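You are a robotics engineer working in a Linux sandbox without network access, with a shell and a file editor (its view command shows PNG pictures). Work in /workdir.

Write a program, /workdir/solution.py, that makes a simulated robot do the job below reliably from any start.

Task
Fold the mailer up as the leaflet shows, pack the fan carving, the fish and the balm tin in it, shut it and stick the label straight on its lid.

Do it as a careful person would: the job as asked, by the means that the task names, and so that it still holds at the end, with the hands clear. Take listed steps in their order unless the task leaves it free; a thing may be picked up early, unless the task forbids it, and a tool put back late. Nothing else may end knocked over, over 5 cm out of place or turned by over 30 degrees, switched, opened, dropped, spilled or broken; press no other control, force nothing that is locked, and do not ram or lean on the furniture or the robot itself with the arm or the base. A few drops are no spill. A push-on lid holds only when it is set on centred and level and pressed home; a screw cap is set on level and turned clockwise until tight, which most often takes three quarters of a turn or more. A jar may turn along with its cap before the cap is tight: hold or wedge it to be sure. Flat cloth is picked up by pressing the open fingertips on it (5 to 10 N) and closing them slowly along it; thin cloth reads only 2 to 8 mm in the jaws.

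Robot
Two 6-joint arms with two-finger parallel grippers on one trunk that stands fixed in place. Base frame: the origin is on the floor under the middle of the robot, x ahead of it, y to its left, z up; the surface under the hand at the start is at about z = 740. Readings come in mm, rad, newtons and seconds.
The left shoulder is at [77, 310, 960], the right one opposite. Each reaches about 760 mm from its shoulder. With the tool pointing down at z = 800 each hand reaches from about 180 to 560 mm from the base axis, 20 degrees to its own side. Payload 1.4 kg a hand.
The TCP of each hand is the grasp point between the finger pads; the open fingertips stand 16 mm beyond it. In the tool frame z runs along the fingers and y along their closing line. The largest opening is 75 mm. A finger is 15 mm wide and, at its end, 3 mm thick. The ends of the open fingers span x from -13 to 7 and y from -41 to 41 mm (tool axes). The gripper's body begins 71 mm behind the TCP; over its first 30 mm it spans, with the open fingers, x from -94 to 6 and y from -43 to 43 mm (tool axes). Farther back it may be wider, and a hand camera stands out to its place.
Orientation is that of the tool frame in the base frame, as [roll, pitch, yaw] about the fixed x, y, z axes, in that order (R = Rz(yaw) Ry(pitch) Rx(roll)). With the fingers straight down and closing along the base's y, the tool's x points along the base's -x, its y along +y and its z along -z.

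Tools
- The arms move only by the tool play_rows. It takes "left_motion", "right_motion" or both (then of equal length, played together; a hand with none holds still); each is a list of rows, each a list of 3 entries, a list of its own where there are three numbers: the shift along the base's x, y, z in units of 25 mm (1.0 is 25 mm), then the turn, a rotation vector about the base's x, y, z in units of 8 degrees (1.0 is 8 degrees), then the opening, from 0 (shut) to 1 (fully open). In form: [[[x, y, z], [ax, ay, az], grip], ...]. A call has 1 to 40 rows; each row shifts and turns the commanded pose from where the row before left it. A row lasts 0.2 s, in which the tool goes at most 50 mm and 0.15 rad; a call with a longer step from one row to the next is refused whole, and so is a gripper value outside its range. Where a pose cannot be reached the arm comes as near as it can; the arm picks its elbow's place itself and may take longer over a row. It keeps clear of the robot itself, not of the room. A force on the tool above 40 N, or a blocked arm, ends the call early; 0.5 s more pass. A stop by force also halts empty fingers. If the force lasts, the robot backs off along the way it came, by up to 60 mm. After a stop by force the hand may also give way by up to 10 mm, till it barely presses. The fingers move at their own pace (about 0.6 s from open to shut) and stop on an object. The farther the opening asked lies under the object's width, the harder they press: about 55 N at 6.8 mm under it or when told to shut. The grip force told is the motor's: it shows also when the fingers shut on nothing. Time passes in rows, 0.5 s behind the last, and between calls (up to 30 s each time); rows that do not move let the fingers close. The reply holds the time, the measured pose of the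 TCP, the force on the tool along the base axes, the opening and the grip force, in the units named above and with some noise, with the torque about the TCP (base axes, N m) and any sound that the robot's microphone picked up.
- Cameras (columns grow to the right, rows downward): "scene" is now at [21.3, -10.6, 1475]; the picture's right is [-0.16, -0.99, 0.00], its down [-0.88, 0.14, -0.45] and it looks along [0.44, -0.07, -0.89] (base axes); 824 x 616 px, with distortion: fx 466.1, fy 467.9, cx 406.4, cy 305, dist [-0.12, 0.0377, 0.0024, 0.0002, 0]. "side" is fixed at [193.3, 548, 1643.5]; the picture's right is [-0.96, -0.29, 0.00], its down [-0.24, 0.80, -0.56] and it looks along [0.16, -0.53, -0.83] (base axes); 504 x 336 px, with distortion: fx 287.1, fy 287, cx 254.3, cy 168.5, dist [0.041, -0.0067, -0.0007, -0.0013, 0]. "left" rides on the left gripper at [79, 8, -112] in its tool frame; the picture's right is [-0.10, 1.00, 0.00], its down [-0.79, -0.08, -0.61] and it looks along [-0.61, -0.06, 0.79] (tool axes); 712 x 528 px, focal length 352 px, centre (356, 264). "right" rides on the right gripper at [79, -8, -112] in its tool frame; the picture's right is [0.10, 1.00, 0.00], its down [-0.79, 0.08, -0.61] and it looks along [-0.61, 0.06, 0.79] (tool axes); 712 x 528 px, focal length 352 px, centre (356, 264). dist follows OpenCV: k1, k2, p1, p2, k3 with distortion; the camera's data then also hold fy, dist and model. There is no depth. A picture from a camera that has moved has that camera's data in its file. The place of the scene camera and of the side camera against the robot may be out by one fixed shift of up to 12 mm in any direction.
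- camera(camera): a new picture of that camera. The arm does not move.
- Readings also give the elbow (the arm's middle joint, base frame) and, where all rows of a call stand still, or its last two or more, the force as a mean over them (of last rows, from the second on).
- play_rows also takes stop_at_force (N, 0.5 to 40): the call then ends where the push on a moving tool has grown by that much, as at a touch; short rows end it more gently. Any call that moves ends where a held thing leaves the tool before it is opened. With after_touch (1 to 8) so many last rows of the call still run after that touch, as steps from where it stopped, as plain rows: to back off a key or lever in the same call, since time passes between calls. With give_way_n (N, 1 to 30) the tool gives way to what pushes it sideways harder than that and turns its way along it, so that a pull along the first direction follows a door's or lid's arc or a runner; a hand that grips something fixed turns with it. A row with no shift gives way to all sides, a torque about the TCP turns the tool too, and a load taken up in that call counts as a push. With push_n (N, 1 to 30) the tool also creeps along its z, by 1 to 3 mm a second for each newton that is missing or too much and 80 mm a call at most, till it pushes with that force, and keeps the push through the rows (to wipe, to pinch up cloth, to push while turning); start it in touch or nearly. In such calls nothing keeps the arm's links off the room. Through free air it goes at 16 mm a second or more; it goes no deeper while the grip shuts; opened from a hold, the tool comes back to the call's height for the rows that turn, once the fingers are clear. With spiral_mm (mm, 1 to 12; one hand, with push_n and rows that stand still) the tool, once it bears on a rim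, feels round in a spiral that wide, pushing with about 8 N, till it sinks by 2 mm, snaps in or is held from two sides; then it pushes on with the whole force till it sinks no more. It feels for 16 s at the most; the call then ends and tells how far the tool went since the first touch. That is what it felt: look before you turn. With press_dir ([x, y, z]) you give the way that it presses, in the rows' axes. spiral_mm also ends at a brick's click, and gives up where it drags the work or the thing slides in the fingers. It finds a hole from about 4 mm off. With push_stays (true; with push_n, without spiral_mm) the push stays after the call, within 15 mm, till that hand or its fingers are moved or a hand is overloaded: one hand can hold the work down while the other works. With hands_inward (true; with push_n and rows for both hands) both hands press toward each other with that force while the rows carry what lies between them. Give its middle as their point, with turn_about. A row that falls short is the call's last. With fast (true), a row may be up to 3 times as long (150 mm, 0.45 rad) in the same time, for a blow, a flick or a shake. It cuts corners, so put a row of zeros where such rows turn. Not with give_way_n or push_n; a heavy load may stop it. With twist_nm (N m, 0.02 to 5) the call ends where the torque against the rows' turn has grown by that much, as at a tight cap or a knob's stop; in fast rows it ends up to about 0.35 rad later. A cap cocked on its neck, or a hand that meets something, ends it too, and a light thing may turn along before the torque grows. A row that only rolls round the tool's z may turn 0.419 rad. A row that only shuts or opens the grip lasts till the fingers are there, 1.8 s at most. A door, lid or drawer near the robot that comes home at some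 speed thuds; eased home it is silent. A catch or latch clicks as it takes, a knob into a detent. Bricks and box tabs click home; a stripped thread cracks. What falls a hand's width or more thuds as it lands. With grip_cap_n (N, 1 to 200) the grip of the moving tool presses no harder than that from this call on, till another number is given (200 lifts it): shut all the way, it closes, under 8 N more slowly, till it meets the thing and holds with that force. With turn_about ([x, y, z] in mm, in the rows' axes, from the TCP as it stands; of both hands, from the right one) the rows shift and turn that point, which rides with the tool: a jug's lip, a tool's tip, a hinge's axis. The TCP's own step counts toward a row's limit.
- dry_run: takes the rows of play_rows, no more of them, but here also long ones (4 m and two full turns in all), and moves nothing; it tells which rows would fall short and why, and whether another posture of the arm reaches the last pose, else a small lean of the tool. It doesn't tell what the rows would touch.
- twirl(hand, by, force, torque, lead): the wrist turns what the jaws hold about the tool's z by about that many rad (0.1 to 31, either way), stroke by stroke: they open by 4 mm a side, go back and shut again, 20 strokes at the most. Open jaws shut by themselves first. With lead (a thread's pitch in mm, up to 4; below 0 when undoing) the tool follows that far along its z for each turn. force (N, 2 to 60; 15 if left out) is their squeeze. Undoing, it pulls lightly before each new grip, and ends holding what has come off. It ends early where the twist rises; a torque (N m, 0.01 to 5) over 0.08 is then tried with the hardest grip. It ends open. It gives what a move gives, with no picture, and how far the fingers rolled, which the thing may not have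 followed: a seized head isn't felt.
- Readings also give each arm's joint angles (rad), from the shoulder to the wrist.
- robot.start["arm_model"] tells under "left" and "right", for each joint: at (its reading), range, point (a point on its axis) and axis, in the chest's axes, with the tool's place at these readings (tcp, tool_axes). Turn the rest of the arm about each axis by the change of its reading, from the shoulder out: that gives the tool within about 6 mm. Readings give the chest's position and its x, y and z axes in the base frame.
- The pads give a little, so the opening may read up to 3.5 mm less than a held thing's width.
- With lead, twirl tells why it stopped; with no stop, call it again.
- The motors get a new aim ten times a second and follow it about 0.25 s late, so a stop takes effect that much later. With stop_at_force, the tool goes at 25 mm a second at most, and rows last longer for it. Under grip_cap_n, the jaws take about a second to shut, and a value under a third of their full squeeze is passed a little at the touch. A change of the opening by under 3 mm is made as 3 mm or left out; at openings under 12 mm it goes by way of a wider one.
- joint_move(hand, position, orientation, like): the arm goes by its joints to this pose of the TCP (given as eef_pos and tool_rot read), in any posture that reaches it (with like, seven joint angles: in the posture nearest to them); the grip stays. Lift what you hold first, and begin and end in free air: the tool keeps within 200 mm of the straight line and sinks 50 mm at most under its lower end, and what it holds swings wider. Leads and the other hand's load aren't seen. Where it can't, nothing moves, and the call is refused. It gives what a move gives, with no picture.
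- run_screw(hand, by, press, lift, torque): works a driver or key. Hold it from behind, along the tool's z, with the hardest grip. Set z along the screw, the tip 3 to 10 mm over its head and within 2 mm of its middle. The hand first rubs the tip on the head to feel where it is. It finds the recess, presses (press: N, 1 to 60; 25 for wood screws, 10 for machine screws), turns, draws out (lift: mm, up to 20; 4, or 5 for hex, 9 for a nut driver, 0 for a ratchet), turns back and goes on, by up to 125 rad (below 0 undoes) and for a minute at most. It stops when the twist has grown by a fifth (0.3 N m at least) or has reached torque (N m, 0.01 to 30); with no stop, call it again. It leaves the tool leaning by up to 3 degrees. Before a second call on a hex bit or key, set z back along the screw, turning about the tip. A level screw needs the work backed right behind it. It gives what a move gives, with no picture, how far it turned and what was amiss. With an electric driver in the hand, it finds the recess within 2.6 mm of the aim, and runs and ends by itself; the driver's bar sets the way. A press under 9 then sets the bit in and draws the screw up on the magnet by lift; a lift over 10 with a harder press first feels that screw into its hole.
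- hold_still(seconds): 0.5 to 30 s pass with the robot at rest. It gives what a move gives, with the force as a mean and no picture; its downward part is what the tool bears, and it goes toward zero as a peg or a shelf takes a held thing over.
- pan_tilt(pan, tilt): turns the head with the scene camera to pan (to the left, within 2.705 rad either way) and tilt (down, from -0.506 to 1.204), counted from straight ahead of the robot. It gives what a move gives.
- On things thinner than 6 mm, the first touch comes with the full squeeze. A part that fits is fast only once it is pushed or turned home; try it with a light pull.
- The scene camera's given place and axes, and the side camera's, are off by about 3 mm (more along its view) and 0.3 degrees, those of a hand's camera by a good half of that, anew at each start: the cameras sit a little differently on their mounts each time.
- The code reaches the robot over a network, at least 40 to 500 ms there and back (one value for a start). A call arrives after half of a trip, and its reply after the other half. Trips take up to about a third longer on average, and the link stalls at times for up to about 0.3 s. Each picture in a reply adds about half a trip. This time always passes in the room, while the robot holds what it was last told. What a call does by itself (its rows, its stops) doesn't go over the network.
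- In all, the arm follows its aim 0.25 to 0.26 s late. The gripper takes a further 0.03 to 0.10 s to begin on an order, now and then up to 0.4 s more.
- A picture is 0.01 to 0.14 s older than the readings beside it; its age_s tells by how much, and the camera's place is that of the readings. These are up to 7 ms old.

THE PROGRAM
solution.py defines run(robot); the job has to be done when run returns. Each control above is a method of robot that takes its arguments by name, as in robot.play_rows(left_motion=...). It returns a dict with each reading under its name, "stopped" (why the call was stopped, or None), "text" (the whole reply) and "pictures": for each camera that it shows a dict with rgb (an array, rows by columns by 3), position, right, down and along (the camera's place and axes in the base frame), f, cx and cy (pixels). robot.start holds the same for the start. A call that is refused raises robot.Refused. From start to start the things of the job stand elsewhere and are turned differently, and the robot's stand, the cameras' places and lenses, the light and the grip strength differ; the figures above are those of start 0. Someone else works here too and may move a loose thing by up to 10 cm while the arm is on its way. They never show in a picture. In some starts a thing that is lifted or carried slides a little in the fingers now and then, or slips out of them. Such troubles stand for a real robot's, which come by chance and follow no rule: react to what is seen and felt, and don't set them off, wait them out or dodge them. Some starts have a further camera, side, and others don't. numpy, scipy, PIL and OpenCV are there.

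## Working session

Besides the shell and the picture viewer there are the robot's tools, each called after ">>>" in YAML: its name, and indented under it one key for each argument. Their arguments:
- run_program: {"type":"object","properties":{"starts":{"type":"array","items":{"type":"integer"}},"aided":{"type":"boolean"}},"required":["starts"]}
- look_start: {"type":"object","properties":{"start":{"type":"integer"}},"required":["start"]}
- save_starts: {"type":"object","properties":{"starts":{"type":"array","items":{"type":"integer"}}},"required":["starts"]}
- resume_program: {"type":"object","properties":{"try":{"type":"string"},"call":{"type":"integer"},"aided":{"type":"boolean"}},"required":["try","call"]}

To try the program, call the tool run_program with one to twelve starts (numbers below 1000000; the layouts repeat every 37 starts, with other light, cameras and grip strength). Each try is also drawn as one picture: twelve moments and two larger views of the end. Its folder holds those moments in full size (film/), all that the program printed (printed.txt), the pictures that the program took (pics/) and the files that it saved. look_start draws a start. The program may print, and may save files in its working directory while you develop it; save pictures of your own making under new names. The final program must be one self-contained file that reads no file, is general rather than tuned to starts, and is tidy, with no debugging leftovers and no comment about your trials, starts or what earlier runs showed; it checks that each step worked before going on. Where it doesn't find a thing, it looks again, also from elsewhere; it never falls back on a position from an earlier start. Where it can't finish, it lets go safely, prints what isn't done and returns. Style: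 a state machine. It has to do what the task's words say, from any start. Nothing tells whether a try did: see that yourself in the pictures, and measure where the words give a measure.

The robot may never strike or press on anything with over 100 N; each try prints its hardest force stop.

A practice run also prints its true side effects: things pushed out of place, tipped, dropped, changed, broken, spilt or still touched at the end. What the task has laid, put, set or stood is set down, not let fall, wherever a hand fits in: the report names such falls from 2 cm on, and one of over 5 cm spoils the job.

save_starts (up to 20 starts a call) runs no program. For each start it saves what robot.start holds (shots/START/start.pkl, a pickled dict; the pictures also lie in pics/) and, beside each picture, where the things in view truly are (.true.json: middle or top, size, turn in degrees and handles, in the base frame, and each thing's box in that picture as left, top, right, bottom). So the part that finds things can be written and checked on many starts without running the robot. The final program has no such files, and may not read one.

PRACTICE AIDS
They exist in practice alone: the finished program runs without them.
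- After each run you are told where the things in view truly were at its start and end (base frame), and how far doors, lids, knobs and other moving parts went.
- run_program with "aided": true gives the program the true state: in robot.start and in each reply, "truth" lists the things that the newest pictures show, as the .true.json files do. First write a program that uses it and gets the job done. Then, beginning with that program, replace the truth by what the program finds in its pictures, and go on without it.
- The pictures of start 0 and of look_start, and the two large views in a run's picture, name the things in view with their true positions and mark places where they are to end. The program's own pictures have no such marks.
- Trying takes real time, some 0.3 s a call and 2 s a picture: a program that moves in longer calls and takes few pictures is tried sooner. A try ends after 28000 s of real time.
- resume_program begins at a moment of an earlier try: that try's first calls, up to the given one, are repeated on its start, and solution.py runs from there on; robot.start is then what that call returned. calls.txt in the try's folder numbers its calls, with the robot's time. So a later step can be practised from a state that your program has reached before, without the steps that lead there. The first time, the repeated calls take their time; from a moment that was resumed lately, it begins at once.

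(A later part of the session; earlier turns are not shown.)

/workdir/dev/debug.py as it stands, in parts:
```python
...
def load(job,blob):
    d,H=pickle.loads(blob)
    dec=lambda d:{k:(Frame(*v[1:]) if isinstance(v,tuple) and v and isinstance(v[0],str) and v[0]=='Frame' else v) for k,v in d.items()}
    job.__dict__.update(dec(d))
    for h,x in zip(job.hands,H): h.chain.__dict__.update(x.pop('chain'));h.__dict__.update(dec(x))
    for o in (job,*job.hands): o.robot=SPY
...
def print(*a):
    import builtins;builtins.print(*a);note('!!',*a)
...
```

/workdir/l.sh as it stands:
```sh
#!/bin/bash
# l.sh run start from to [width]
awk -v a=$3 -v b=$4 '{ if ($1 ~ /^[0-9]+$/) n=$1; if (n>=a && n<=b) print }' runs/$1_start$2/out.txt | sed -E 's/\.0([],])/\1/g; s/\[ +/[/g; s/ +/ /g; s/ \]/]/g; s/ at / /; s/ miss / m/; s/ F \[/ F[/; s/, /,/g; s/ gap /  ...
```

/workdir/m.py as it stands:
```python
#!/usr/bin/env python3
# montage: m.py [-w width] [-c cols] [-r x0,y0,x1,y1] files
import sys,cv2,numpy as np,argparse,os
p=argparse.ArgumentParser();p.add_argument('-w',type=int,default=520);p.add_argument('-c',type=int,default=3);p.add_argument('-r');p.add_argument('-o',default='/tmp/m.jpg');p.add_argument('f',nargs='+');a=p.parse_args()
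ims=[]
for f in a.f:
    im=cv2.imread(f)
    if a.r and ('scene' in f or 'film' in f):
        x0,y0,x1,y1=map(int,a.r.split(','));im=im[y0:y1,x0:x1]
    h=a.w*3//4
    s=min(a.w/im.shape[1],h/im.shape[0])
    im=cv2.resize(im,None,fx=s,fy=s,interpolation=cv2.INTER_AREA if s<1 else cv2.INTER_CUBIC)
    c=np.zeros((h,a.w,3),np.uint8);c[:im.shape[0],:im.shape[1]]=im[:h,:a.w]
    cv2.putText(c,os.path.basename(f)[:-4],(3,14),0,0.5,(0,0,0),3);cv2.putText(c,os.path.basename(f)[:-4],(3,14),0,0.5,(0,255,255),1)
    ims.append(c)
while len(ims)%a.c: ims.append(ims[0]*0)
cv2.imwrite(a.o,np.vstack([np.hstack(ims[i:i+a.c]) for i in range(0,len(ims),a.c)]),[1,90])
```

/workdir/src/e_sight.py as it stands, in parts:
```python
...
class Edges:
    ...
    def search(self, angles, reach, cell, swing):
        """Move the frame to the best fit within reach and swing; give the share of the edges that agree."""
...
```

```bash
cd /workdir && cat > lk.sh <<'E'
#!/bin/bash
# lk.sh run : condensed lock traces
for d in runs/$1_*; do echo "== $d"; grep -E " lock_side |click" $d/out.txt | python3 -c "
import sys,re
o=''
for l in sys.stdin:
    if 'click' in l: o+=' CLICK'; continue
    m=re.match(r'(\d+) lock_side (.) t\d+ at \[(.*?)\] miss \[(.*?)\] F \[(.*?)\] p(\S+) gap (\S+) \| (.*)',l)
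    if not m: continue
    s=m[2].upper();u,w,z=map(float,m[3].split());F=float(m[5].split()[2]);g=float(m[7])
    a=lambda k:(re.search(s+k+r'=(-?\d+)',m[8]) or [0,'?'])[1]
    if z>60: print(m[1],s,o,'end',a('o'),a('t'),a('i'));o=''
    elif z<24: o+=' z%.0fw%.0fF%.0ft%s'%(z,w,F,a('t'))
    else: o+=' g%.0f'%g
" | cut -c1-250; done
E
chmod +x lk.sh; ./lk.sh 082
```

```text
== runs/082_start0
433 L  g20 g8 g9 z18w99F25t64 z16w100F26t71 z14w101F27t77 CLICK z12w102F28t80 z18w97F15t80 z18w90F13t80 end 90 80 99
521 R  g20 g8 g9 z18w96F25t74 z15w94F7t77 z11w95F9t76 z8w96F4t71 z8w96F10t80 z5w97F5t79 z4w97F6t79 z4w96F9t79 z13w97F16t89 z15w91F5t89 end 90 89 90
635 R  g22 z24w96F1t87 g9 z16w96F24t90 z14w97F25t90 z13w97F27t90 z12w96F13t90 z9w96F13t90 z7w96F6t90 z5w97F12t90 z4w97F5t90 z13w98F19t90 z15w93F6t89 end 90 89 90
723 R  z20w92F-1t93 z20w95F-0t92 z20w95F0t92 z11w96F29t91 z10w96F30t91 z8w96F14t92 z6w96F24t92 z3w96F12t92 z2w96F17t92 z1w96F15t91 z1w96F18t91 z11w96F17t88 z13w90F5t87 end 90 87 92
== runs/082_start12
569 L  z20w87F-3t-2 z21w93F0t-2 z21w94F-2t-2 end ? ? ?
== runs/082_start17
449 L  g22 g8 g10 z17w98F23t64 z16w97F26t71 z14w100F26t76 z12w100F26t80 z11w100F26t80 z10w101F26t80 z9w101F32t80 z6w101F25t82 z16w95F8t82 z17w90F5t81 end 90 81 98
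490 L  z23w92F-1t81 z23w96F-1t81 z23w96F0t81 z15w97F25t81 z14w97F26t84 z12w99F27t86 z10w99F26t86 z9w101F26t88 z8w102F29t90 z5w102F26t90 z4w100F28t90 z14w94F6t90 z14w92F3t90 end 90 90 90
531 L  g21 g9 g9 z14w96F15t87 z13w96F20t87 z13w97F24t87 z11w98F25t90 z9w100F26t90 z8w101F26t90 z6w102F28t90 z4w101F26t90 z13w95F5t90 z14w92F4t89 end 90 89 90
== runs/082_start19
543 L  g22 g8 g9 z18w98F26t69 z18w98F25t71 z16w99F24t75 z15w100F24t78 z14w100F24t79 CLICK z13w100F28t80 z20w96F11t80 z20w90F12t80 end 90 80 99
612 R  g22 g8 g9 z16w98F27t70 z14w99F28t74 z13w100F27t80 z11w101F28t80 z10w101F31t81 z9w102F32t84 z8w101F36t86 z17w96F17t87 z18w81F11t87 end 90 87 92
650 R  g22 g8 g9 z16w96F25t86 z14w97F27t90 z13w98F27t90 z9w100F27t90 z8w100F30t90 z8w101F32t91 z7w101F36t91 z16w94F16t91 z19w79F13t90 end 90 90 89
724 R  g20 g0 g52 z19w90F-2t89 z19w93F-0t88 z19w92F0t88 z10w96F28t90 z9w98F29t90 z8w98F34t90 z7w98F37t90 z15w94F26t90 z17w73F20t90 end 90 90 89
== runs/082_start20
461 L  g22 g8 g10 z18w98F22t61 z16w98F26t64 z14w100F28t70 z11w101F26t74 z9w101F26t78 z8w102F28t80 z7w102F32t82 z6w103F34t83 z17w96F12t84 z17w83F10t83 end 90 83 96
527 R  g22 g8 g9 z17w94F25t67 z17w96F24t70 z16w95F24t71 z13w95F26t76 CLICK z12w95F27t80 z19w94F17t80 z19w89F9t80 end 90 80 99
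== runs/082_start21
479 L  g20 g8 g10 z18w98F26t66 z16w100F26t68 z14w98F17t77 CLICK z14w98F17t80 z17w97F23t91 z18w91F15t90 end 90 90 89
540 R  g21 g8 g10 z18w96F26t67 z16w97F26t70 CLICK z14w97F27t80 z19w94F16t80 z19w88F13t80 end 90 80 99
== runs/082_start22
== runs/082_start23
== runs/082_start26
422 L  g20 g8 g9 z17w97F26t70 z14w98F26t73 z13w100F27t75 z12w100F27t77 CLICK z10w102F26t80 z17w96F15t80 z18w90F14t80 end 90 80 99
475 R  g22 g8 g10 CLICK z18w99F29t80 z19w99F28t81 z19w92F27t84 end 90 84 95
== runs/082_start3
566 L  g21 g8 g10 z17w100F25t62 z15w100F27t63 z13w101F27t64 z10w102F29t66 z10w102F29t68 z9w102F33t69 z9w102F36t69 z19w96F16t69 z20w81F12t67 end 52 39 76
586 L  g22 g2 g60 end ? ? 76
606 L  g22 g2 g60 end ? ? 75
== runs/082_start31
434 L  g21 g8 g10 z17w98F26t61 z16w99F26t63 z14w100F26t67 z12w101F27t68 CLICK z8w98F19t81 z16w96F12t81 z19w96F1t80 end 90 80 99
499 R  g22 g8 g10 z17w94F27t70 z16w94F26t72 z13w96F27t75 z13w96F27t79 CLICK z12w96F26t80 z19w92F17t80 z19w88F12t80 end 90 80 99
== runs/082_start8
404 L  g20 g8 g9 z18w97F26t65 z17w98F26t69 z15w99F26t73 z14w100F25t78 z13w100F25t79 CLICK z12w100F28t81 z19w95F14t81 z19w89F13t81 end 90 81 98
467 R  g22 g8 g9 z17w96F27t70 z15w96F27t73 z14w97F26t76 CLICK z12w98F28t80 z19w94F20t80 z19w87F17t80 end 90 80 99
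```

```bash
cd /workdir; grep -h SOUND runs/082_*/out.txt | sed 's/SOUND [0-9]*//' | sort | uniq -c; python3 - <<'E'
import pickle
L=pickle.load(open('runs/082_start17/log.pkl','rb'))
for n,k,r in L:
    if n==434 and k=='play_rows':
        print([t for t in r['truth'] if 'left inner' in t['name'] or t['name']=='mailer']); print(r.keys())
E
./l.sh 082 26 520 560 150 | grep -v NEAR
```

```text
     11    {'heard': 'click, click'}
[{'name': 'mailer', 'centre': [362.0, -49.0, 742.0], 'size': [196.0, 123.0, 3.0], 'yaw': -88.0, 'tilt': 0, 'foot_top_z': [740.0, 743.0]}, {'name': 'mailer left inner wall', 'centre': [359.0, 43.0, 780.0], 'handles': [[359.0, 43.0, 751.0]], 'moves': 'turns', 'axis': [1.0, 0.03, 0.0], 'pivot': [359.0, 43.0, 816.0], 'now': 100.3, 'shut_open': [90.0, 0.0]}]
dict_keys(['stopped', 'text', 'clock', 'left_eef_pos', 'left_tool_rot', 'left_wrist_force', 'left_mean force', 'left_moment', 'left_finger_gap', 'left_finger_force', 'left_joint angles', 'left_elbow', 'right_eef_pos', 'right_tool_rot', 'right_wrist_force', 'right_mean force', 'right_moment', 'right_finger_gap', 'right_finger_force', 'right_joint angles', 'right_elbow', "left joints allow a turn about the tool's z of", 'chest position', 'chest axes', 'head pan, tilt', 'truth'])
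520 lay l t541 [-4.2 -44.6 100.1] m[1.8 -3.6 1.7] F[-2.2 4.9 -0.1] p31 g53.6 | [349,-100,741] -90.0 0 B=90 F=90 Lt=75 Rbe=90 Rfe=90 Ri=95 Ro=90 Rt=84
522 lay l t542 [2.3 -41.7 98.3] m[-0.7 -0.7 -0.1] F[-4. 7.7 -0.5] p31 g53.6 | [349,-100,741] -90.0 0 B=90 F=90 Lt=75 Rbe=90 Rfe=90 Ri=95 Ro=90 Rt=84
524 lay l t544 [3.6 -40.8 26.9] m[0.6 0.2 0.1] F[-0.3 0.2 0.6] p31 g53.6 | [349,-100,741] -90.0 0 B=90 F=90 Lfe=90 Li=104 Rbe=90 Rfe=90 Ri=95 Ro=90 Rt
526 touch_down l t545 [5.5 -40.8 17.4] m[2.5 0.2 1.6] F[-1.4 -1.3 6.6] p31 g53.6 | [349,-100,741] -90.0 0 B=90 F=90 Lfe=90 Li=104 Rbe=90 Rfe=90 Ri=95 
528 touch_down l t547 [5.9 -42.9 10.8] m[2.9 -1.9 4.6] F[-5.5 6.9 10.8] p31 g53.0 | [349,-100,741] -90.0 0 B=90 F=90 Lfe=90 Li=104 Rbe=90 Rfe=90 Ri=95
530 lay l t549 [6.3 -43.2 9.4] m[3.3 -2.2 3.2] F[-4.2 6.6 7.6] p31 g62.0 | [349,-100,741] -90.0 0 B=90 F=90 Lfe=90 Li=104 Rbe=90 Rfe=90 Ri=95 Ro=90 Rt
532 lay l t553 [-6.9 250.4 98.8] m[1.1 0.4 -0.6] F[3.1 -2. 0.1] p31 g62.0 | [349,-100,741] -90.0 0 Lbe=90 Lfe=90 Li=104 Lo=90 Lt=75
534 hover* l t559 [3.1 25. 80.6] m[3.1 -0. 0.6] F[-9.5 -1.5 -0.1] p-1 g58.9 | [349,-100,741] -90.0 0 Rfe=90 Ri=95 Ro=90 Rt=84
535 SEE fish 0.66 427 189 18 err [2.5 9.8 0.5] 
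537 hover* l t563 [2.4 23.2 79.8] m[2.4 -1.8 -0.2] F[5.7 0.4 -1.6] p10 g58.9 | [349,-100,741] -90.0 0 Lbe=90 Lfe=90 Li=104 Lo=90 Lt=75
538 SEE fish 0.66 422 190 18 err [-2.5 11.7 0.5] 
540 pick l t565 [0.4 -11.6 40.6] m[0.4 -0.6 -0.4] F[-0.1 1. 2.4] p10 g58.9 | [349,-100,741] -90.0 0 Lbe=90 Lfe=90 Li=104 Lo=90 Lt=75
542 touch_down l t566 [2.1 -12.6 19.3] m[2.1 -1.6 0.3] F[0.5 -0.1 2.3] p10 g58.9 | [349,-100,741] -90.0 0 Lbe=90 Lfe=90 Li=104 Lo=90 Lt=75
544 touch_down l t567 [0.9 -12.5 11.] m[0.9 -1.5 0.2] F[-0.5 -0.1 3.8] p10 g58.9 | [349,-100,741] -90.0 0 Lbe=90 Lfe=90 Li=104 Lo=90 Lt=75
546 touch_down l t568 [1.6 -13.9 10.5] m[1.6 -2.9 1.1] F[-2.7 1.1 6.6] p10 g58.9 | [349,-100,741] -90.0 0 Lbe=90 Lfe=90 Li=104 Lo=90 Lt=75
548 touch_down l t569 [2. -14.1 10.5] m[2. -3.1 2.4] F[-0.6 0. 5.7] p11 g58.9 | [349,-100,741] -90.0 0 Lbe=90 Lfe=90 Li=104 Lo=90 Lt=75
550 pick l t572 [1.7 -13.7 13.8] m[1.7 -2.7 0.8] F[-0.3 0.6 1.1] p10 g27.9 | [349,-100,741] -90.0 0 Lbe=90 Lfe=90 Li=104 Lo=90 Lt=75
 STOP 552 stopped in row 3 (left hand): the held thing left the tool; the commanded pose is now the measured one
552 pick l t574 [0.7 -12.6 36.3] m[0.7 -1.6 23.3] F[-0.7 -0.9 0.4] p10 g0.0 | [349,-100,741] -90.0 0 Lbe=90 Lfe=90 Li=104 Lo=90 Lt=75
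!! Setback in pack: stopped in row 3 (left hand): the held thing left the tool; the commanded pose is now the measured one
== saved 552 -> recover t574
554 let_go l t576 [426.1 178.1 36.3] m[0.1 0.1 -0.] F[-0.6 0.6 0.] p10 g16.1 | [349,-100,741] -90.0 0 Lbe=90 Lfe=90 Li=104 Lo=90 Lt=75
556 let_go l t579 [427.4 177.4 148.7] m[1.4 -0.6 -1.3] F[1.1 -1.2 -2.2] p10 g16.1 | [349,-100,741] -90.0 0 Lbe=90 Lfe=90 Li=104 Lo=90 Lt=75 Rt=84
558 let_go l t582 [424.4 318.5 148.9] m[-1.6 0.5 -1.1] F[-4.8 -2.9 -1.1] p9 g16.1 | [349,-100,741] -90.0 0 Rbe=90 Rfe=90 Ri=95 Ro=90 Rt=84
560 recover* l t587 [298.7 448.4 179.8] m[-1.3 -1.6 -0.2] F[2.9 0.6 0.4] p-0 g16.1 | [349,-100,741] -90.0 0 Rbe=90 Rfe=90 Ri=95 Ro=90 Rt=84
```

```bash
cd /workdir && grep -h "SEE" runs/082_start{8,20,21,26,31}/out.txt | cut -c1-70 | paste - - ; grep -h " pick l" runs/082_start{8,20,21,26,31}/out.txt | awk '{print}' | sed -E 's/ +/ /g' | cut -d'|' -f1 | awk 'NR%3!=1' | sed -E 's/miss.*gap/gap/' | paste - -; ./m.py -w 600 -c 3 runs/082_start26/c538_left.png runs/082_start31/$(cd runs/082_start31; ls c5[5-7]*left.png | head -1) runs/082_start8/$(cd runs/082_start8; ls c5[2-4]*left.png | head -1)
```

```text
494 SEE fan carving 0.75 at 508 317 2 err [2.  4.1 2. ] 	495 SEE fish 0.71 at 426 316 -1 err [ 0.   1.6 -1. ] 
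496 SEE balm tin 0.67 at 346 313 0 err [0.5 1.1 0. ] 	499 SEE fan carving 0.74 at 502 309 1 err [-4.2 -4.1  1. ] 
529 SEE fish 0.70 at 422 319 1 err [-4.4  5.2  1. ] 	571 SEE balm tin 0.59 at 344 316 0 err [-2.5  4.6  0. ] 
609 SEE fan carving 0.48 at 348 -47 86 err [-0.7 -4.  -2.8] 	609 SEE fish 0.57 at 352 8 89 err [-0.1  1.3 -1.3] 
609 SEE balm tin 0.64 at 352 47 1 err [0.9 0.4 1.2] 	554 SEE fan carving 0.72 at 544 166 0 err [2.4 1.4 0. ] 
555 SEE fish 0.68 at 462 168 -1 err [ 0.4  2.1 -1. ] 	556 SEE balm tin 0.62 at 384 166 0 err [1.9 0.9 0. ] 
559 SEE fan carving 0.77 at 538 158 0 err [-4.1 -6.1  0. ] 	591 SEE fish 0.69 at 459 170 0 err [-3.1  4.7  0. ] 
637 SEE balm tin 0.52 at 378 168 0 err [-3.1  3.9  0. ] 	677 SEE fan carving 0.46 at 348 -159 90 err [-1.4 -5.1 -1.1] 
677 SEE fish 0.56 at 350 -102 90 err [ 0.3  2.  -0.1] 	677 SEE balm tin 0.64 at 352 -60 1 err [ 1.7 -0.2  0.9] 
567 SEE fan carving 0.76 at 506 322 0 err [1.5 4.5 0. ] 	568 SEE fish 0.67 at 423 321 -1 err [-1.  3. -1.] 
569 SEE balm tin 0.71 at 344 319 0 err [0. 2. 0.] 	572 SEE fan carving 0.78 at 499 310 0 err [-5. -7.  0.] 
604 SEE fish 0.67 at 417 319 0 err [-7.   0.6  0. ] 	646 SEE balm tin 0.51 at 338 319 0 err [-5.5  2.   0. ] 
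684 SEE fan carving 0.46 at 350 -50 88 err [-0.1 -4.3 -2.8] 	684 SEE fish 0.56 at 349 8 89 err [ 1.   1.5 -1.2] 
684 SEE balm tin 0.65 at 349 48 1 err [ 0.7 -0.5  3.2] 	502 SEE fan carving 0.67 at 632 218 0 err [4.3 2.1 0. ] 
503 SEE fish 0.66 at 546 218 -1 err [-0.7  1.5 -1. ] 	504 SEE balm tin 0.61 at 468 216 0 err [0.8 1.5 0. ] 
507 SEE fan carving 0.71 at 628 215 2 err [ 0.3 -1.4  2. ] 	535 SEE fish 0.66 at 427 189 18 err [2.5 9.8 0.5] 
538 SEE fish 0.66 at 422 190 18 err [-2.5 11.7  0.5] 	564 SEE fish 0.66 at 428 178 14 err [-1.2  0.1  0. ] 
565 SEE balm tin 0.58 at 384 194 0 err [ -5.   -0.5 -12. ] 	568 SEE fish 0.66 at 424 188 14 err [-2.7 11.1  0. ] 
594 SEE fish 0.65 at 428 177 14 err [-1.9  0.3  0. ] 	595 SEE balm tin 0.58 at 384 194 0 err [ -5.   -0.5 -12. ] 
598 SEE fish 0.68 at 424 187 15 err [-3.9 11.3  1. ] 	526 SEE fan carving 0.65 at 599 218 2 err [1.6 4.  1.5] 
527 SEE fish 0.63 at 516 218 -1 err [-1.4  3.1 -1. ] 	528 SEE balm tin 0.47 at 438 216 0 err [0.1 1.8 0. ] 
531 SEE fan carving 0.77 at 600 214 2 err [ 2.2 -0.5  1.5] 	571 SEE fish 0.63 at 515 224 0 err [-2.3  8.2  0. ] 
605 SEE fish 0.63 at 582 203 4 err [-2.2  4.2  0. ] 	606 SEE balm tin 0.47 at 438 216 0 err [0.1 1.8 0. ] 
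609 SEE fish 0.64 at 583 206 5 err [-0.7  6.2  1. ] 	643 SEE fish 0.64 at 581 200 0 err [-1.3  3.6 -2. ] 
644 SEE balm tin 0.48 at 438 216 0 err [0.1 1.8 0. ] 	647 SEE fish 0.64 at 586 200 2 err [3.7 3.9 0.5] 
507 pick l t623 at [ 2.7 -1.9 11.8] gap 54.0 	509 pick l t625 at [-2. -3.1 41.2] gap 54.0 
545 pick l t667 at [ 0.3 -11.7 11. ] gap 33.1 	547 pick l t669 at [ 0.1 -11.8 38. ] gap 33.1 
581 pick l t709 at [-9.7 1.4 9.5] gap 48.5 	583 pick l t710 at [ 0.7 1.2 38.8] gap 48.5 
567 pick l t728 at [ 3.3 -2.2 10.6] gap 53.8 	569 pick l t730 at [-1.5 -1.5 38.8] gap 53.8 
609 pick l t777 at [ -2.2 -11.2 8.9] gap 32.9 	611 pick l t779 at [ -1.2 -10.8 36.9] gap 32.9 
649 pick l t824 at [-7.5 1.8 7.8] gap 48.7 	651 pick l t826 at [-2. -0.1 36.9] gap 48.5 
584 pick l t634 at [ 2.6 -1.2 8.8] gap 53.7 	586 pick l t635 at [-2.1 -1.9 38.6] gap 53.7 
622 pick l t674 at [ -0.1 -11. 9.2] gap 33.3 	624 pick l t676 at [ -0.5 -10.7 37.3] gap 33.3 
658 pick l t712 at [-4.6 1. 9.5] gap 48.6 	660 pick l t713 at [-0.4 0.3 38.7] gap 48.6 
515 pick l t533 at [ 3.3 -1.6 13.1] gap 53.6 	517 pick l t534 at [ 0.6 -2.9 36.8] gap 53.6 
550 pick l t572 at [ 1.7 -13.7 13.8] gap 27.9 	552 pick l t574 at [ 0.7 -12.6 36.3] gap 0.0 
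580 pick l t605 at [ 1.4 -14.2 18.7] gap 0.0 	582 pick l t606 at [ 0.2 -10.7 42. ] gap 0.0 
608 pick l t635 at [-0.5 -7. 18.4] gap 0.0 	610 pick l t636 at [ 2. -8. 43.3] gap 0.0 
551 pick l t567 at [-1.6 -1.7 6.7] gap 52.9 	553 pick l t569 at [-1.3 -1.1 31.9] gap 52.9 
591 pick l t607 at [ -0.3 -11.5 9.1] gap 0.0 	593 pick l t608 at [ -1.3 -12.1 35.5] gap 0.0 
629 pick l t642 at [-0.1 -9.8 14.8] gap 29.2 	631 pick l t644 at [-6.9 -8.5 37.2] gap 0.0 
659 pick l t677 at [ 3.4 -11.5 21. ] gap 0.0 	661 pick l t678 at [ 3.7 -11.3 43.9] gap 0.0 
```

View /tmp/m.jpg

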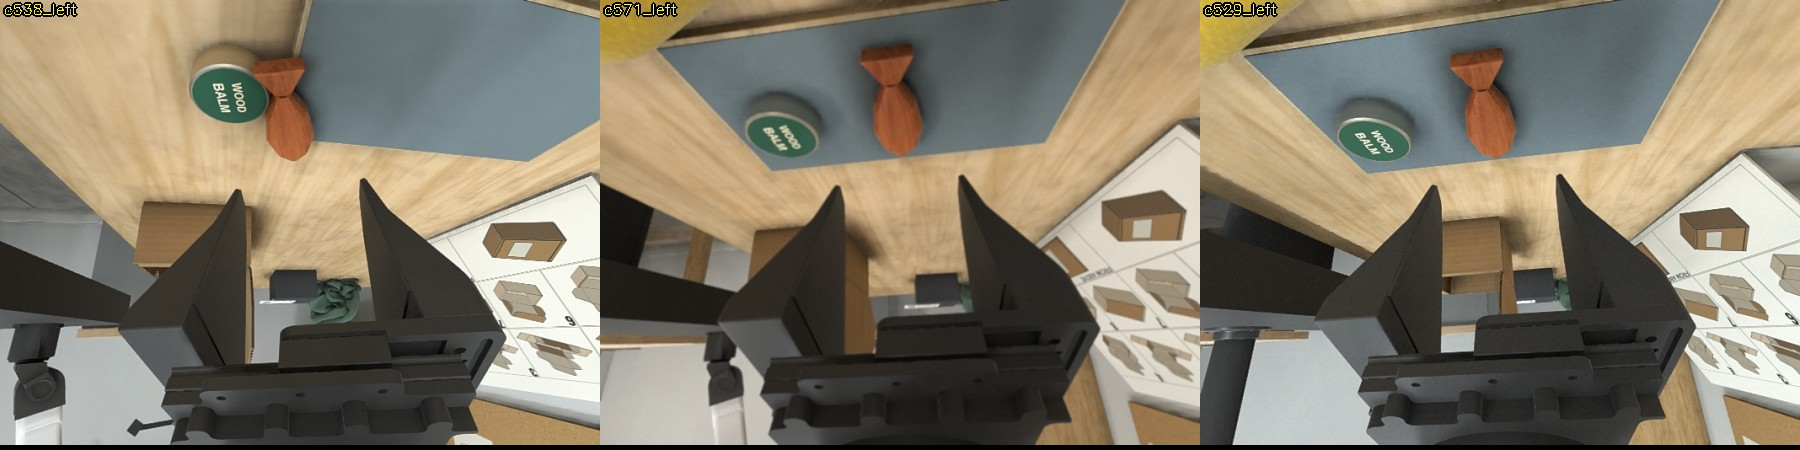

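```bash
cd /workdir && cat > th.py <<'E'
#!/usr/bin/env python3
import pickle,sys
run,st,a,b=sys.argv[1:5];names=sys.argv[5:]
L=pickle.load(open(f'runs/{run}_start{st}/log.pkl','rb'));last={}
for n,k,r in L:
    if int(a)<=n<=int(b) and k!='loc':
        for t in r.get('truth') or []:
            if any(t['name'].startswith(x) for x in names):
                v=(tuple(int(x) for x in t['centre']),int(t.get('yaw',0)),t.get('tilt'))
                if last.get(t['name'])!=v: print(n,t['name'][:4],*v,end=' ; ');last[t['name']]=v
print()
E
chmod +x th.py; ./th.py 082 26 500 610 fish fan balm; ./th.py 082 31 520 661 fish balm; ./l.sh 082 26 505 520 100|grep -v touch_down; ./l.sh 082 31 571 593 90;./l.sh 082 31 609 631 90
```

```text
501 fan  (625, 217, 757) -90 0 ; 501 fish (545, 218, 757) -90 0 ; 501 balm (465, 216, 757) -90 0 ; 515 fan  (627, 215, 758) -92 3 ; 517 fan  (624, 216, 780) -92 3 ; 518 fan  (623, 216, 780) -92 3 ; 520 fan  (341, -144, 839) -5 15 ; 520 fish (425, 181, 757) -73 0 ; 520 balm (386, 198, 748) -79 0 ; 522 fan  (346, -142, 838) -5 14 ; 524 fan  (349, -140, 766) -5 14 ; 526 fan  (350, -140, 757) -5 14 ; 528 fan  (351, -141, 754) -5 7 ; 530 fan  (351, -142, 751) -5 0 ; 544 balm (386, 197, 748) -79 1 ; 546 fish (426, 181, 757) -73 0 ; 546 balm (387, 196, 751) -79 7 ; 548 fish (427, 181, 757) -73 0 ; 548 balm (387, 196, 752) -79 10 ; 550 fish (428, 181, 757) -74 2 ; 550 balm (387, 197, 748) -78 0 ; 552 fish (427, 180, 757) -76 0 ; 578 fish (427, 179, 757) -76 0 ; 580 fish (428, 179, 757) -76 0 ; 608 fish (430, 171, 757) -78 0 ; 608 balm (387, 196, 748) -79 0 ; 
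520 fish (520, 216, 757) -90 0 ; 520 balm (440, 215, 757) -90 0 ; 573 fish (565, 205, 757) -83 0 ; 575 fish (587, 200, 757) -86 0 ; 629 fish (587, 198, 758) -88 2 ; 631 fish (585, 197, 757) -88 0 ; 659 fish (597, 195, 757) -86 0 ; 
506 hover* l t526 [3.7 23.9 81.3] m[3.7 -1.1 1.3] F[-9.3 -1. -0.2] p15 g74.1 | [349,-100,741] -90.0 
507 SEE fan carving 0.71 628 215 2 err [0.3 -1.4 2.] 
509 pick l t527 [3.6 -1.4 42.5] m[3.6 -1.4 1.5] F[-6.8 0.1 1.4] p13 g74.1 | [349,-100,741] -90.0 0 R
 NEAR 511 left tray 1 step 2/3 finger
 NEAR 513 left tray -4 step 2/3 finger
 NEAR 515 left tray -4 step 0/6 finger
515 pick l t533 [3.3 -1.6 13.1] m[3.3 -1.6 1.7] F[2.1 -0.2 2.2] p12 g53.6 | [349,-100,741] -90.0 0 R
 NEAR 517 left tray 11 step 0/3 finger
517 pick l t534 [0.6 -2.9 36.8] m[0.6 -2.9 -4.1] F[1.1 0.4 -3.] p12 g53.6 | [349,-100,741] -90.0 0 R
518 LOC 353 -101 0 moved [0.2 0.2] err [0.4 1.1 -0.2] [51] 
520 lay l t541 [-4.2 -44.6 100.1] m[1.8 -3.6 1.7] F[-2.2 4.9 -0.1] p31 g53.6 | [349,-100,741] -90.0 
571 SEE fish 0.63 515 224 0 err [-2.3 8.2 0.] 
573 pick l t594 [-3.5 -11. 42.3] m[-3.5 0. 1.3] F[-1.3 0.3 1.] p-1 g58.9 | [354,-100,741] 
 NEAR 575 left tray 11 step 2/3 finger
575 touch_down l t595 [-1.2 -12.3 19.4] m[-1.2 -1.3 0.4] F[-4.1 0.1 1.7] p-0 g58.9 | [354,
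 NEAR 577 left tray 2 step 2/3 finger
577 touch_down l t596 [-0.6 -12.3 11.9] m[-0.6 -1.3 1.3] F[-1.6 -0.3 2.5] p-0 g58.9 | [354
 NEAR 579 left tray 1 step 0/1 finger
579 touch_down l t597 [-1. -12. 10.5] m[-1. -1. 1.2] F[-1. 0.5 2.7] p-0 g58.9 | [354,-100,
 NEAR 581 left tray -0 step 0/1 finger
581 touch_down l t598 [-1. -11.3 8.7] m[-1. -0.3 0.7] F[0.2 0.5 2.7] p-0 g58.9 | [354,-100
 NEAR 583 left tray -2 step 0/1 finger
583 touch_down l t599 [-0.7 -11.7 8.2] m[-0.7 -0.7 1.5] F[-0.3 1. 2.3] p0 g58.9 | [354,-10
 NEAR 585 left tray -3 step 0/1 finger
585 touch_down l t600 [-0.7 -11.5 6.1] m[-0.7 -0.5 0.8] F[-0.3 -0.1 2.5] p0 g58.9 | [354,-
 NEAR 587 left tray -4 step 0/1 finger
587 touch_down l t601 [-0.8 -11.9 4.8] m[-0.8 -0.9 0.8] F[-0.5 -0.1 2.7] p0 g58.9 | [354,-
 NEAR 589 left tray -4 step 0/1 finger
589 touch_down l t602 [-0.8 -11.2 4.6] m[-0.8 -0.2 1.8] F[-0.5 -0.2 4.9] p-0 g58.9 | [354,
 NEAR 591 left tray -1 step 0/6 finger
591 pick l t607 [-0.3 -11.5 9.1] m[-0.3 -0.5 2.] F[-1.3 -0.8 0.] p-0 g0.0 | [354,-100,741]
 NEAR 593 left tray 8 step 0/3 finger
593 pick l t608 [-1.3 -12.1 35.5] m[-1.3 -1.1 -1.1] F[0.1 -0.2 -3.1] p-0 g0.0 | [354,-100,
!! Setback in pack: the fish is not between the fingers
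== saved 593 -> recover t608
609 SEE fish 0.64 583 206 5 err [-0.7 6.2 1.] 
611 pick l t629 [-1.5 -10.2 46.9] m[-1.5 0.8 5.9] F[-0.1 0.4 3.2] p3 g59.9 | [354,-100,741
 NEAR 613 left tray 11 step 2/3 finger
613 touch_down l t630 [-0.6 -10.4 23.9] m[-0.6 0.6 4.9] F[2.1 0.7 0.8] p3 g59.9 | [354,-10
 NEAR 615 left tray -2 step 4/5 finger
615 touch_down l t632 [-0.9 -9.8 10.9] m[-0.9 1.2 4.7] F[1.4 0.4 0.6] p3 g59.9 | [354,-100
 NEAR 617 left tray -4 step 0/1 finger
617 touch_down l t633 [-1.6 -10.2 8.9] m[-1.6 0.8 4.1] F[2.8 -0.1 1.5] p3 g59.9 | [354,-10
 NEAR 619 left tray -4 step 0/1 finger
619 touch_down l t634 [-1.3 -9.6 8.2] m[-1.3 1.4 4.7] F[-9.2 1.3 1.2] p3 g59.9 | [354,-100
 NEAR 621 left tray -4 step 0/1 finger
621 touch_down l t635 [-0.8 -10.3 6.9] m[-0.8 0.7 4.7] F[-5.6 -0.2 2.6] p3 g59.9 | [354,-1
 NEAR 623 left tray -4 step 0/1 finger
623 touch_down l t636 [-1.2 -10.3 5.1] m[-1.2 0.7 4.1] F[-9.7 1.1 2.3] p3 g59.8 | [354,-10
 NEAR 625 left tray -4 step 0/1 finger
625 touch_down l t637 [-1. -9.9 4.9] m[-1. 1.1 5.2] F[-2.9 0.1 3.4] p3 g59.8 | [354,-100,7
 NEAR 627 left tray -4 step 0/1 finger
627 touch_down l t638 [-1.2 -10.2 4.7] m[-1.2 0.8 6.3] F[-1.9 0.5 5.1] p3 g59.8 | [354,-10
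 NEAR 629 left tray -1 step 0/6 finger
629 pick l t642 [-0.1 -9.8 14.8] m[-0.1 1.2 7.6] F[0.4 -0.2 1.9] p3 g29.2 | [354,-100,741]
 NEAR 631 left tray 9 step 0/3 finger
 STOP 631 stopped in row 3 (left hand): the held thing left the tool; the commanded pose i
631 pick l t644 [-6.9 -8.5 37.2] m[-6.9 2.5 30.] F[8.2 0.2 0.5] p2 g0.0 | [354,-100,741] -
!! Setback in pack: stopped in row 3 (left hand): the held thing left the tool; the comman
== saved 631 -> recover t644
```

```bash
cd /workdir && for s in 0 3 8 12 17 19 20 21 23 26 31; do echo "== $s $(grep 'FIT front=' runs/082_start$s/out.txt | head -1)"; grep -E "raise_front_wall" runs/082_start$s/out.txt | head -3 | sed -E 's/ +/ /g;s/raise_front_wall l t[0-9]+ at//; s/ F \[[^]]*\]//; s/[LR][a-z]+=[-0-9]+ ?//g' | cut -c1-150; done
```

```text
== 0 355 FIT front=27/29;
360  [-64.8 64.3 57.1] miss [-3.3 4.3 -1.1] p-1 gap 20.1 | [363.0, -102.0, 744.0] -91.0 2 B=46 F=80 
362  [-68. 60.1 37.4] miss [-8.5 0.1 -2.6] p-1 gap 12.6 | [363.0, -102.0, 741.0] -91.0 0 B=44 F=76 
364  [-60.7 56.6 39. ] miss [-1.2 -3.4 -1. ] p1 gap 2.1 | [360.0, -103.0, 742.0] -90.0 0 B=44 F=88 
== 3 482 FIT front=27/28;
487  [-65.1 63.1 58.4] miss [-3.6 3.1 0.1] p-1 gap 20.7 | [366.0, -143.0, 743.0] -92.0 2 B=43 F=82 
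489  [-73.6 58.8 44.2] miss [-14.1 -1.2 4.2] p-3 gap 12.6 | [366.0, -143.0, 741.0] -92.0 0 B=42 F=71 
491  [-60.8 54.5 47.7] miss [-1.3 -5.5 7.7] p0 gap 2.8 | [365.0, -144.0, 741.0] -91.0 0 B=42 F=89 
== 8 322 FIT front=27/29;
327  [-64.8 63.4 58.2] miss [-3.3 3.4 -0. ] p-1 gap 19.9 | [370.0, -1.0, 744.0] -91.0 2 B=47 F=84 
329  [-69.6 59.9 39.2] miss [-10.1 -0.1 -0.8] p-2 gap 12.2 | [370.0, -1.0, 741.0] -92.0 0 B=45 F=78 
331  [-63. 57.5 39.6] miss [-3.5 -2.5 -0.4] p0 gap 2.2 | [367.0, -1.0, 741.0] -91.0 0 B=45 F=90 
== 12 360 FIT front=27/29;
365  [-66.5 64.1 58.4] miss [-5. 4.1 0.1] p-1 gap 20.5 | [367.0, -46.0, 744.0] -92.0 2 B=46 F=77 
367  [-71.9 60.6 43.7] miss [-12.4 0.6 3.7] p-3 gap 12.9 | [367.0, -46.0, 741.0] -92.0 0 B=44 F=70 
369  [-61.6 57.4 47.1] miss [-2.1 -2.6 7.1] p-0 gap 4.9 | [367.0, -47.0, 741.0] -92.0 0 B=44 F=83 
== 17 358 FIT front=28/29;
363  [-64.8 63.4 56.8] miss [-3.3 3.4 0.3] p-1 gap 20.5 | [367.0, -51.0, 743.0] -92.0 1 B=46 F=81 
369  [-72.3 57.7 42.6] miss [-12.8 -2.3 2.6] p-2 gap 12.2 | [367.0, -51.0, 741.0] -92.0 0 B=45 F=71 
371  [-57.1 54.7 46.3] miss [ 2.4 -5.3 6.3] p1 gap 2.6 | [366.0, -52.0, 741.0] -91.0 0 B=45 F=89 
== 19 461 FIT front=27/29;
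466  [-65.9 60.8 60.9] miss [-4.4 0.8 2.6] p-2 gap 20.3 | [376.0, 49.0, 742.0] -92.0 0 B=45 F=82 
468  [-74.3 56.6 44. ] miss [-14.8 -3.4 4. ] p-3 gap 12.4 | [376.0, 49.0, 741.0] -92.0 0 B=44 F=72 
470  [-59.4 53.3 46.9] miss [ 0.1 -6.7 6.9] p0 gap 2.9 | [376.0, 49.0, 741.0] -92.0 0 B=44 F=89 
== 20 379 FIT front=27/29;
384  [-63.7 63.3 59.1] miss [-2.2 3.3 0.8] p-1 gap 20.6 | [378.0, -151.0, 743.0] -91.0 1 B=44 F=84 
386  [-66.2 59.7 37.7] miss [-6.7 -0.3 -2.3] p-1 gap 12.0 | [378.0, -151.0, 741.0] -91.0 0 B=43 F=78 
388  [-61.7 57. 38.6] miss [-2.2 -3. -1.4] p0 gap 2.2 | [375.0, -152.0, 742.0] -90.0 0 B=42 F=89 
== 21 395 FIT front=27/29;
400  [-66.2 64.5 59.8] miss [-4.7 4.5 1.5] p-1 gap 20.1 | [368.0, -1.0, 742.0] -92.0 1 B=45 F=81 
406  [-68.1 59.6 39.4] miss [-8.6 -0.4 -0.6] p-1 gap 12.2 | [369.0, 0.0, 741.0] -92.0 0 B=44 F=76 
408  [-59.4 56. 40.7] miss [ 0.1 -4. 0.7] p1 gap 2.0 | [367.0, -1.0, 742.0] -91.0 0 B=44 F=89 
== 23 734 FIT front=27/29;
739  [-70.7 66.5 60.9] miss [-9.2 6.5 2.6] p-2 gap 20.8 | [363.0, -2.0, 741.0] -93.0 0 B=44 F=77 
741  [-74.3 63.3 43.8] miss [-14.8 3.3 3.8] p-3 gap 12.8 | [363.0, -2.0, 741.0] -93.0 0 B=44 F=70 
743  [-63.9 61.1 47.2] miss [-4.4 1.1 7.2] p-0 gap 5.2 | [362.0, -3.0, 741.0] -92.0 0 B=44 F=82 
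== 26 348 FIT front=27/29;
353  [-62.9 63.1 58.4] miss [-1.4 3.1 0.1] p-1 gap 20.5 | [367.0, -96.0, 743.0] -92.0 2 B=44 F=83 
355  [-72.4 59. 43.3] miss [-12.9 -1. 3.3] p-3 gap 12.4 | [367.0, -96.0, 741.0] -92.0 0 B=43 F=72 
357  [-59.6 56.1 44.5] miss [-0.1 -3.9 4.5] p0 gap 2.5 | [366.0, -97.0, 741.0] -91.0 0 B=43 F=89 
== 31 352 FIT front=27/29;
357  [-66.2 64.8 58.9] miss [-4.7 4.8 0.6] p-1 gap 20.5 | [372.0, -101.0, 742.0] -92.0 1 B=45 F=81 
359  [-72.3 59.4 44.1] miss [-12.8 -0.6 4.1] p-2 gap 12.4 | [372.0, -101.0, 741.0] -92.0 0 B=44 F=72 
361  [-61.6 54.8 45.7] miss [-2.1 -5.2 5.7] p0 gap 2.5 | [369.0, -102.0, 741.0] -91.0 0 B=44 F=89 
```

```bash
cd /workdir && ./l.sh 082 22 84 113 130 | tail -22; ./l.sh 082 23 84 150 140 | grep -v "touch_down\|SHORT" | head -40
```

```text
88 drag* l t88 [2.2 135.4 45.1] m[2.2 0.4 0.1] F[-5.7 2.7 1.2] p0 g29.9 | [362,27,741] -96.0 0 
90 touch_down l t89 [-0.6 136.9 9.1] m[-0.6 1.9 -0.7] F[-4.6 1.2 1.7] p-0 g29.9 | [362,27,741] -96.0 0 
92 touch_down l t90 [0.3 136.4 2.5] m[0.3 1.4 0.1] F[-1.5 0.2 1.9] p0 g29.9 | [362,27,741] -96.0 0 
94 touch_down l t91 [0.2 136.4 2.2] m[0.2 1.4 1.1] F[3.8 -1.9 6.6] p0 g29.9 | [362,27,741] -96.0 0 
96 drag l t92 [0.1 136.3 1.1] m[0.1 1.3 -0.1] F[-1.8 1.1 13.2] p-0 g29.9 | [362,27,741] -96.0 0 
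98 drag* r t96 [0.7 136.8 45.8] m[0.7 1.8 0.8] F[-0.8 -0.9 1.4] p0 g29.9 | [362,27,741] -96.0 0 
100 touch_down r t98 [1.6 135.7 10.6] m[1.6 0.7 0.8] F[0. 0.5 3.] p0 g29.9 | [362,27,741] -96.0 0 
102 touch_down r t99 [1.2 135.9 2.3] m[1.2 0.9 1.3] F[1.8 0.3 5.6] p0 g29.9 | [362,27,741] -96.0 0 
104 touch_down r t100 [0.9 135.8 2.] m[0.9 0.8 2.3] F[3.9 1. 9.6] p0 g29.9 | [362,27,741] -96.0 0 
106 drag r t100 [0.1 136.4 0.7] m[0.1 1.4 1.1] F[-0.8 -1.8 16.9] p0 g29.9 | [362,27,741] -96.0 0 
108 drag* l t102 [12. 134.2 0.7] m[12. -0.8 -0.4] F[7.5 -1.4 15.3] p3 g29.9 | [356,30,741] -94.0 0 Lt=1
110 drag* l t102 [10.9 134.4 0.5] m[10.9 -0.6 -0.6] F[10.5 -0.7 17.8] p3 g29.9 | [356,30,741] -94.0 0 Lt=1
 STOP 112 stopped in row 1 (left hand): the force on the tool passed its limit 40 N (the readings are from after the stop); the co
112 drag* l t104 [4. 135. 2.5] m[4. -0. 1.4] F[4.4 -1.1 5.8] p2 g29.9 | [349,32,741] -92.0 0 Lt=1
!! Setback in square_blank: stopped in row 1 (left hand): the force on the tool passed its limit 40 N (the readings are from after
== saved 112 -> recover t104
84 crease_flaps* r t85 [-0.3 201. 110.3] m[-0.3 1. 0.3] F[4.5 0.2 0.2] p0 g0.0 | [305,-23,741] -93.0 0 
86 crease_flaps* l t89 [-15.8 47.8 87.7] m[-0.8 -0.2 -2.3] F[-0.4 0.7 1.1] p1 g74.4 | [305,-23,741] -93.0 0 
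88 press_down l t92 [-17.3 47.7 0.9] m[-2.3 -0.3 -0.9] F[-2.7 10.3 29.3] p1 g74.4 | [305,-23,741] -93.0 0 
89 LOC 314 -19 -3 moved [0.2 0.2] err [0.2 0.4 -0.] [44] 
91 start_side* r t94 [-31.1 248.7 70.3] m[-1.1 -1.3 0.3] F[2.6 0.9 -0.9] p0 g70.0 | [305,-23,741] -93.0 0 
94 start_side r t95 [-46.4 249.2 45.3] m[-2.4 -0.8 0.3] F[0.1 0.2 2.3] p-0 g70.0 | [305,-23,741] -93.0 0 
96 feel_edge r t97 [-46.8 258.2 19.5] m[-2.8 -1.8 -0.5] F[-2.7 1.2 1.5] p-0 g70.0 | [305,-23,741] -93.0 0 
104 feel_edge r t102 [-45.6 255.1 -0.3] m[-1.6 2.1 3.1] F[0.1 -10.3 12.8] p-0 g70.8 | [305,-23,741] -93.0 0 
106 feel_edge r t103 [-45.4 252.5 -0.2] m[-1.4 -0.5 2.3] F[-0.3 -7.4 5.] p-0 g70.4 | [305,-23,741] -93.0 0 
108 feel_edge r t104 [-45.4 249.5 -0.1] m[-1.4 -3.5 1.5] F[1.4 -6.5 0.] p-0 g70.4 | [305,-23,741] -93.0 0 
110 feel_edge r t105 [-45.3 249.4 0.1] m[-1.3 -3.6 0.8] F[1.3 -6.4 -3.2] p-0 g70.4 | [305,-23,741] -93.0 0 
112 feel_edge r t106 [-45.6 249.6 1.2] m[-1.6 -3.4 1.] F[0.3 -7.5 -2.9] p-0 g70.4 | [305,-23,741] -93.0 0 
114 lift_by_edge r t112 [-37.6 180.4 70.8] m[6.4 -1.1 -4.7] F[-3.1 -2. 0.2] p2 g70.0 | [305,-23,741] -93.0 0 Ri=-1 Ro=1 Rt=-1
116 lift_by_edge r t113 [-45. 192.6 83.9] m[-1. 1. -0.8] F[0.2 0.6 -2.6] p0 g70.0 | [305,-23,741] -93.0 0 Ri=-1 Ro=1 Rt=-1
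118 start_side r t114 [-20. 203.9 105.5] m[-0. -1.1 0.5] F[-3. -0.8 -0.1] p0 g70.0 | [305,-24,741] -93.0 0 Ri=-1 Ro=1 Rt=-1
119 LOC 314 -19 -3 moved [0. 0.] err [-0.2 1. 0.2] [38] 
120 FIT right inner=3/-1;
122 start_side* r t117 [-32. 246.8 68.8] m[-2. -3.2 -1.2] F[3. 1.4 -1.5] p-0 g70.0 | [305,-24,741] -93.0 0 Ri=-1 Ro=1 Rt=-1
125 start_side r t118 [-47.5 249.6 45.8] m[-3.5 -0.4 0.8] F[-0.2 -1.1 2.4] p-0 g70.0 | [305,-24,741] -93.0 0 Ri=-1 Ro=1 Rt=-1
127 feel_edge r t119 [-47.3 257.7 20.5] m[-3.3 -2.3 0.5] F[-0.1 1.3 1.8] p-0 g70.0 | [305,-24,741] -93.0 0 Ri=-1 Ro=1 Rt=-1
135 feel_edge r t124 [-45.5 252.7 -0.5] m[-1.5 -0.3 2.5] F[-2.4 -9.3 11.] p-1 g70.8 | [305,-24,741] -93.0 0 Rt=-1
137 feel_edge r t126 [-45.8 250.2 -0.1] m[-1.8 -2.8 2.] F[3.8 -4.9 -0.9] p-0 g70.4 | [305,-24,741] -93.0 0 Rt=-1
139 feel_edge r t127 [-45.8 250.2 -0.1] m[-1.8 -2.8 1.1] F[3.8 -4.9 -0.8] p-0 g70.4 | [305,-24,741] -93.0 0 Rt=-1
141 feel_edge r t128 [-45.3 250.2 1.2] m[-1.3 -2.8 1.5] F[-2.5 -9.3 -0.8] p-0 g70.8 | [305,-24,741] -93.0 0 Ro=1 Rt=-1
143 lift_by_edge r t133 [-36.9 179.8 70.2] m[7.1 -1.8 -6.] F[-3.4 -1.7 -0.5] p2 g70.0 | [305,-24,741] -93.0 0 Ro=1 Rt=-1
145 lift_by_edge r t134 [-44.3 193.1 84.1] m[-0.3 1.4 -1.2] F[-0.2 0.8 -3.] p0 g70.0 | [305,-24,741] -93.0 0 Ro=1 Rt=-1
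147 start_side r t136 [-19.3 204.7 104.5] m[0.7 -0.3 -0.5] F[-3.2 -0.3 -0.5] p0 g70.0 | [305,-24,741] -93.0 0 Ro=1 Rt=-1
148 LOC 314 -19 -3 moved [-0. -0.7] err [-0.2 0.6 0.1] [39] 
149 FIT right inner=2/-0;
```

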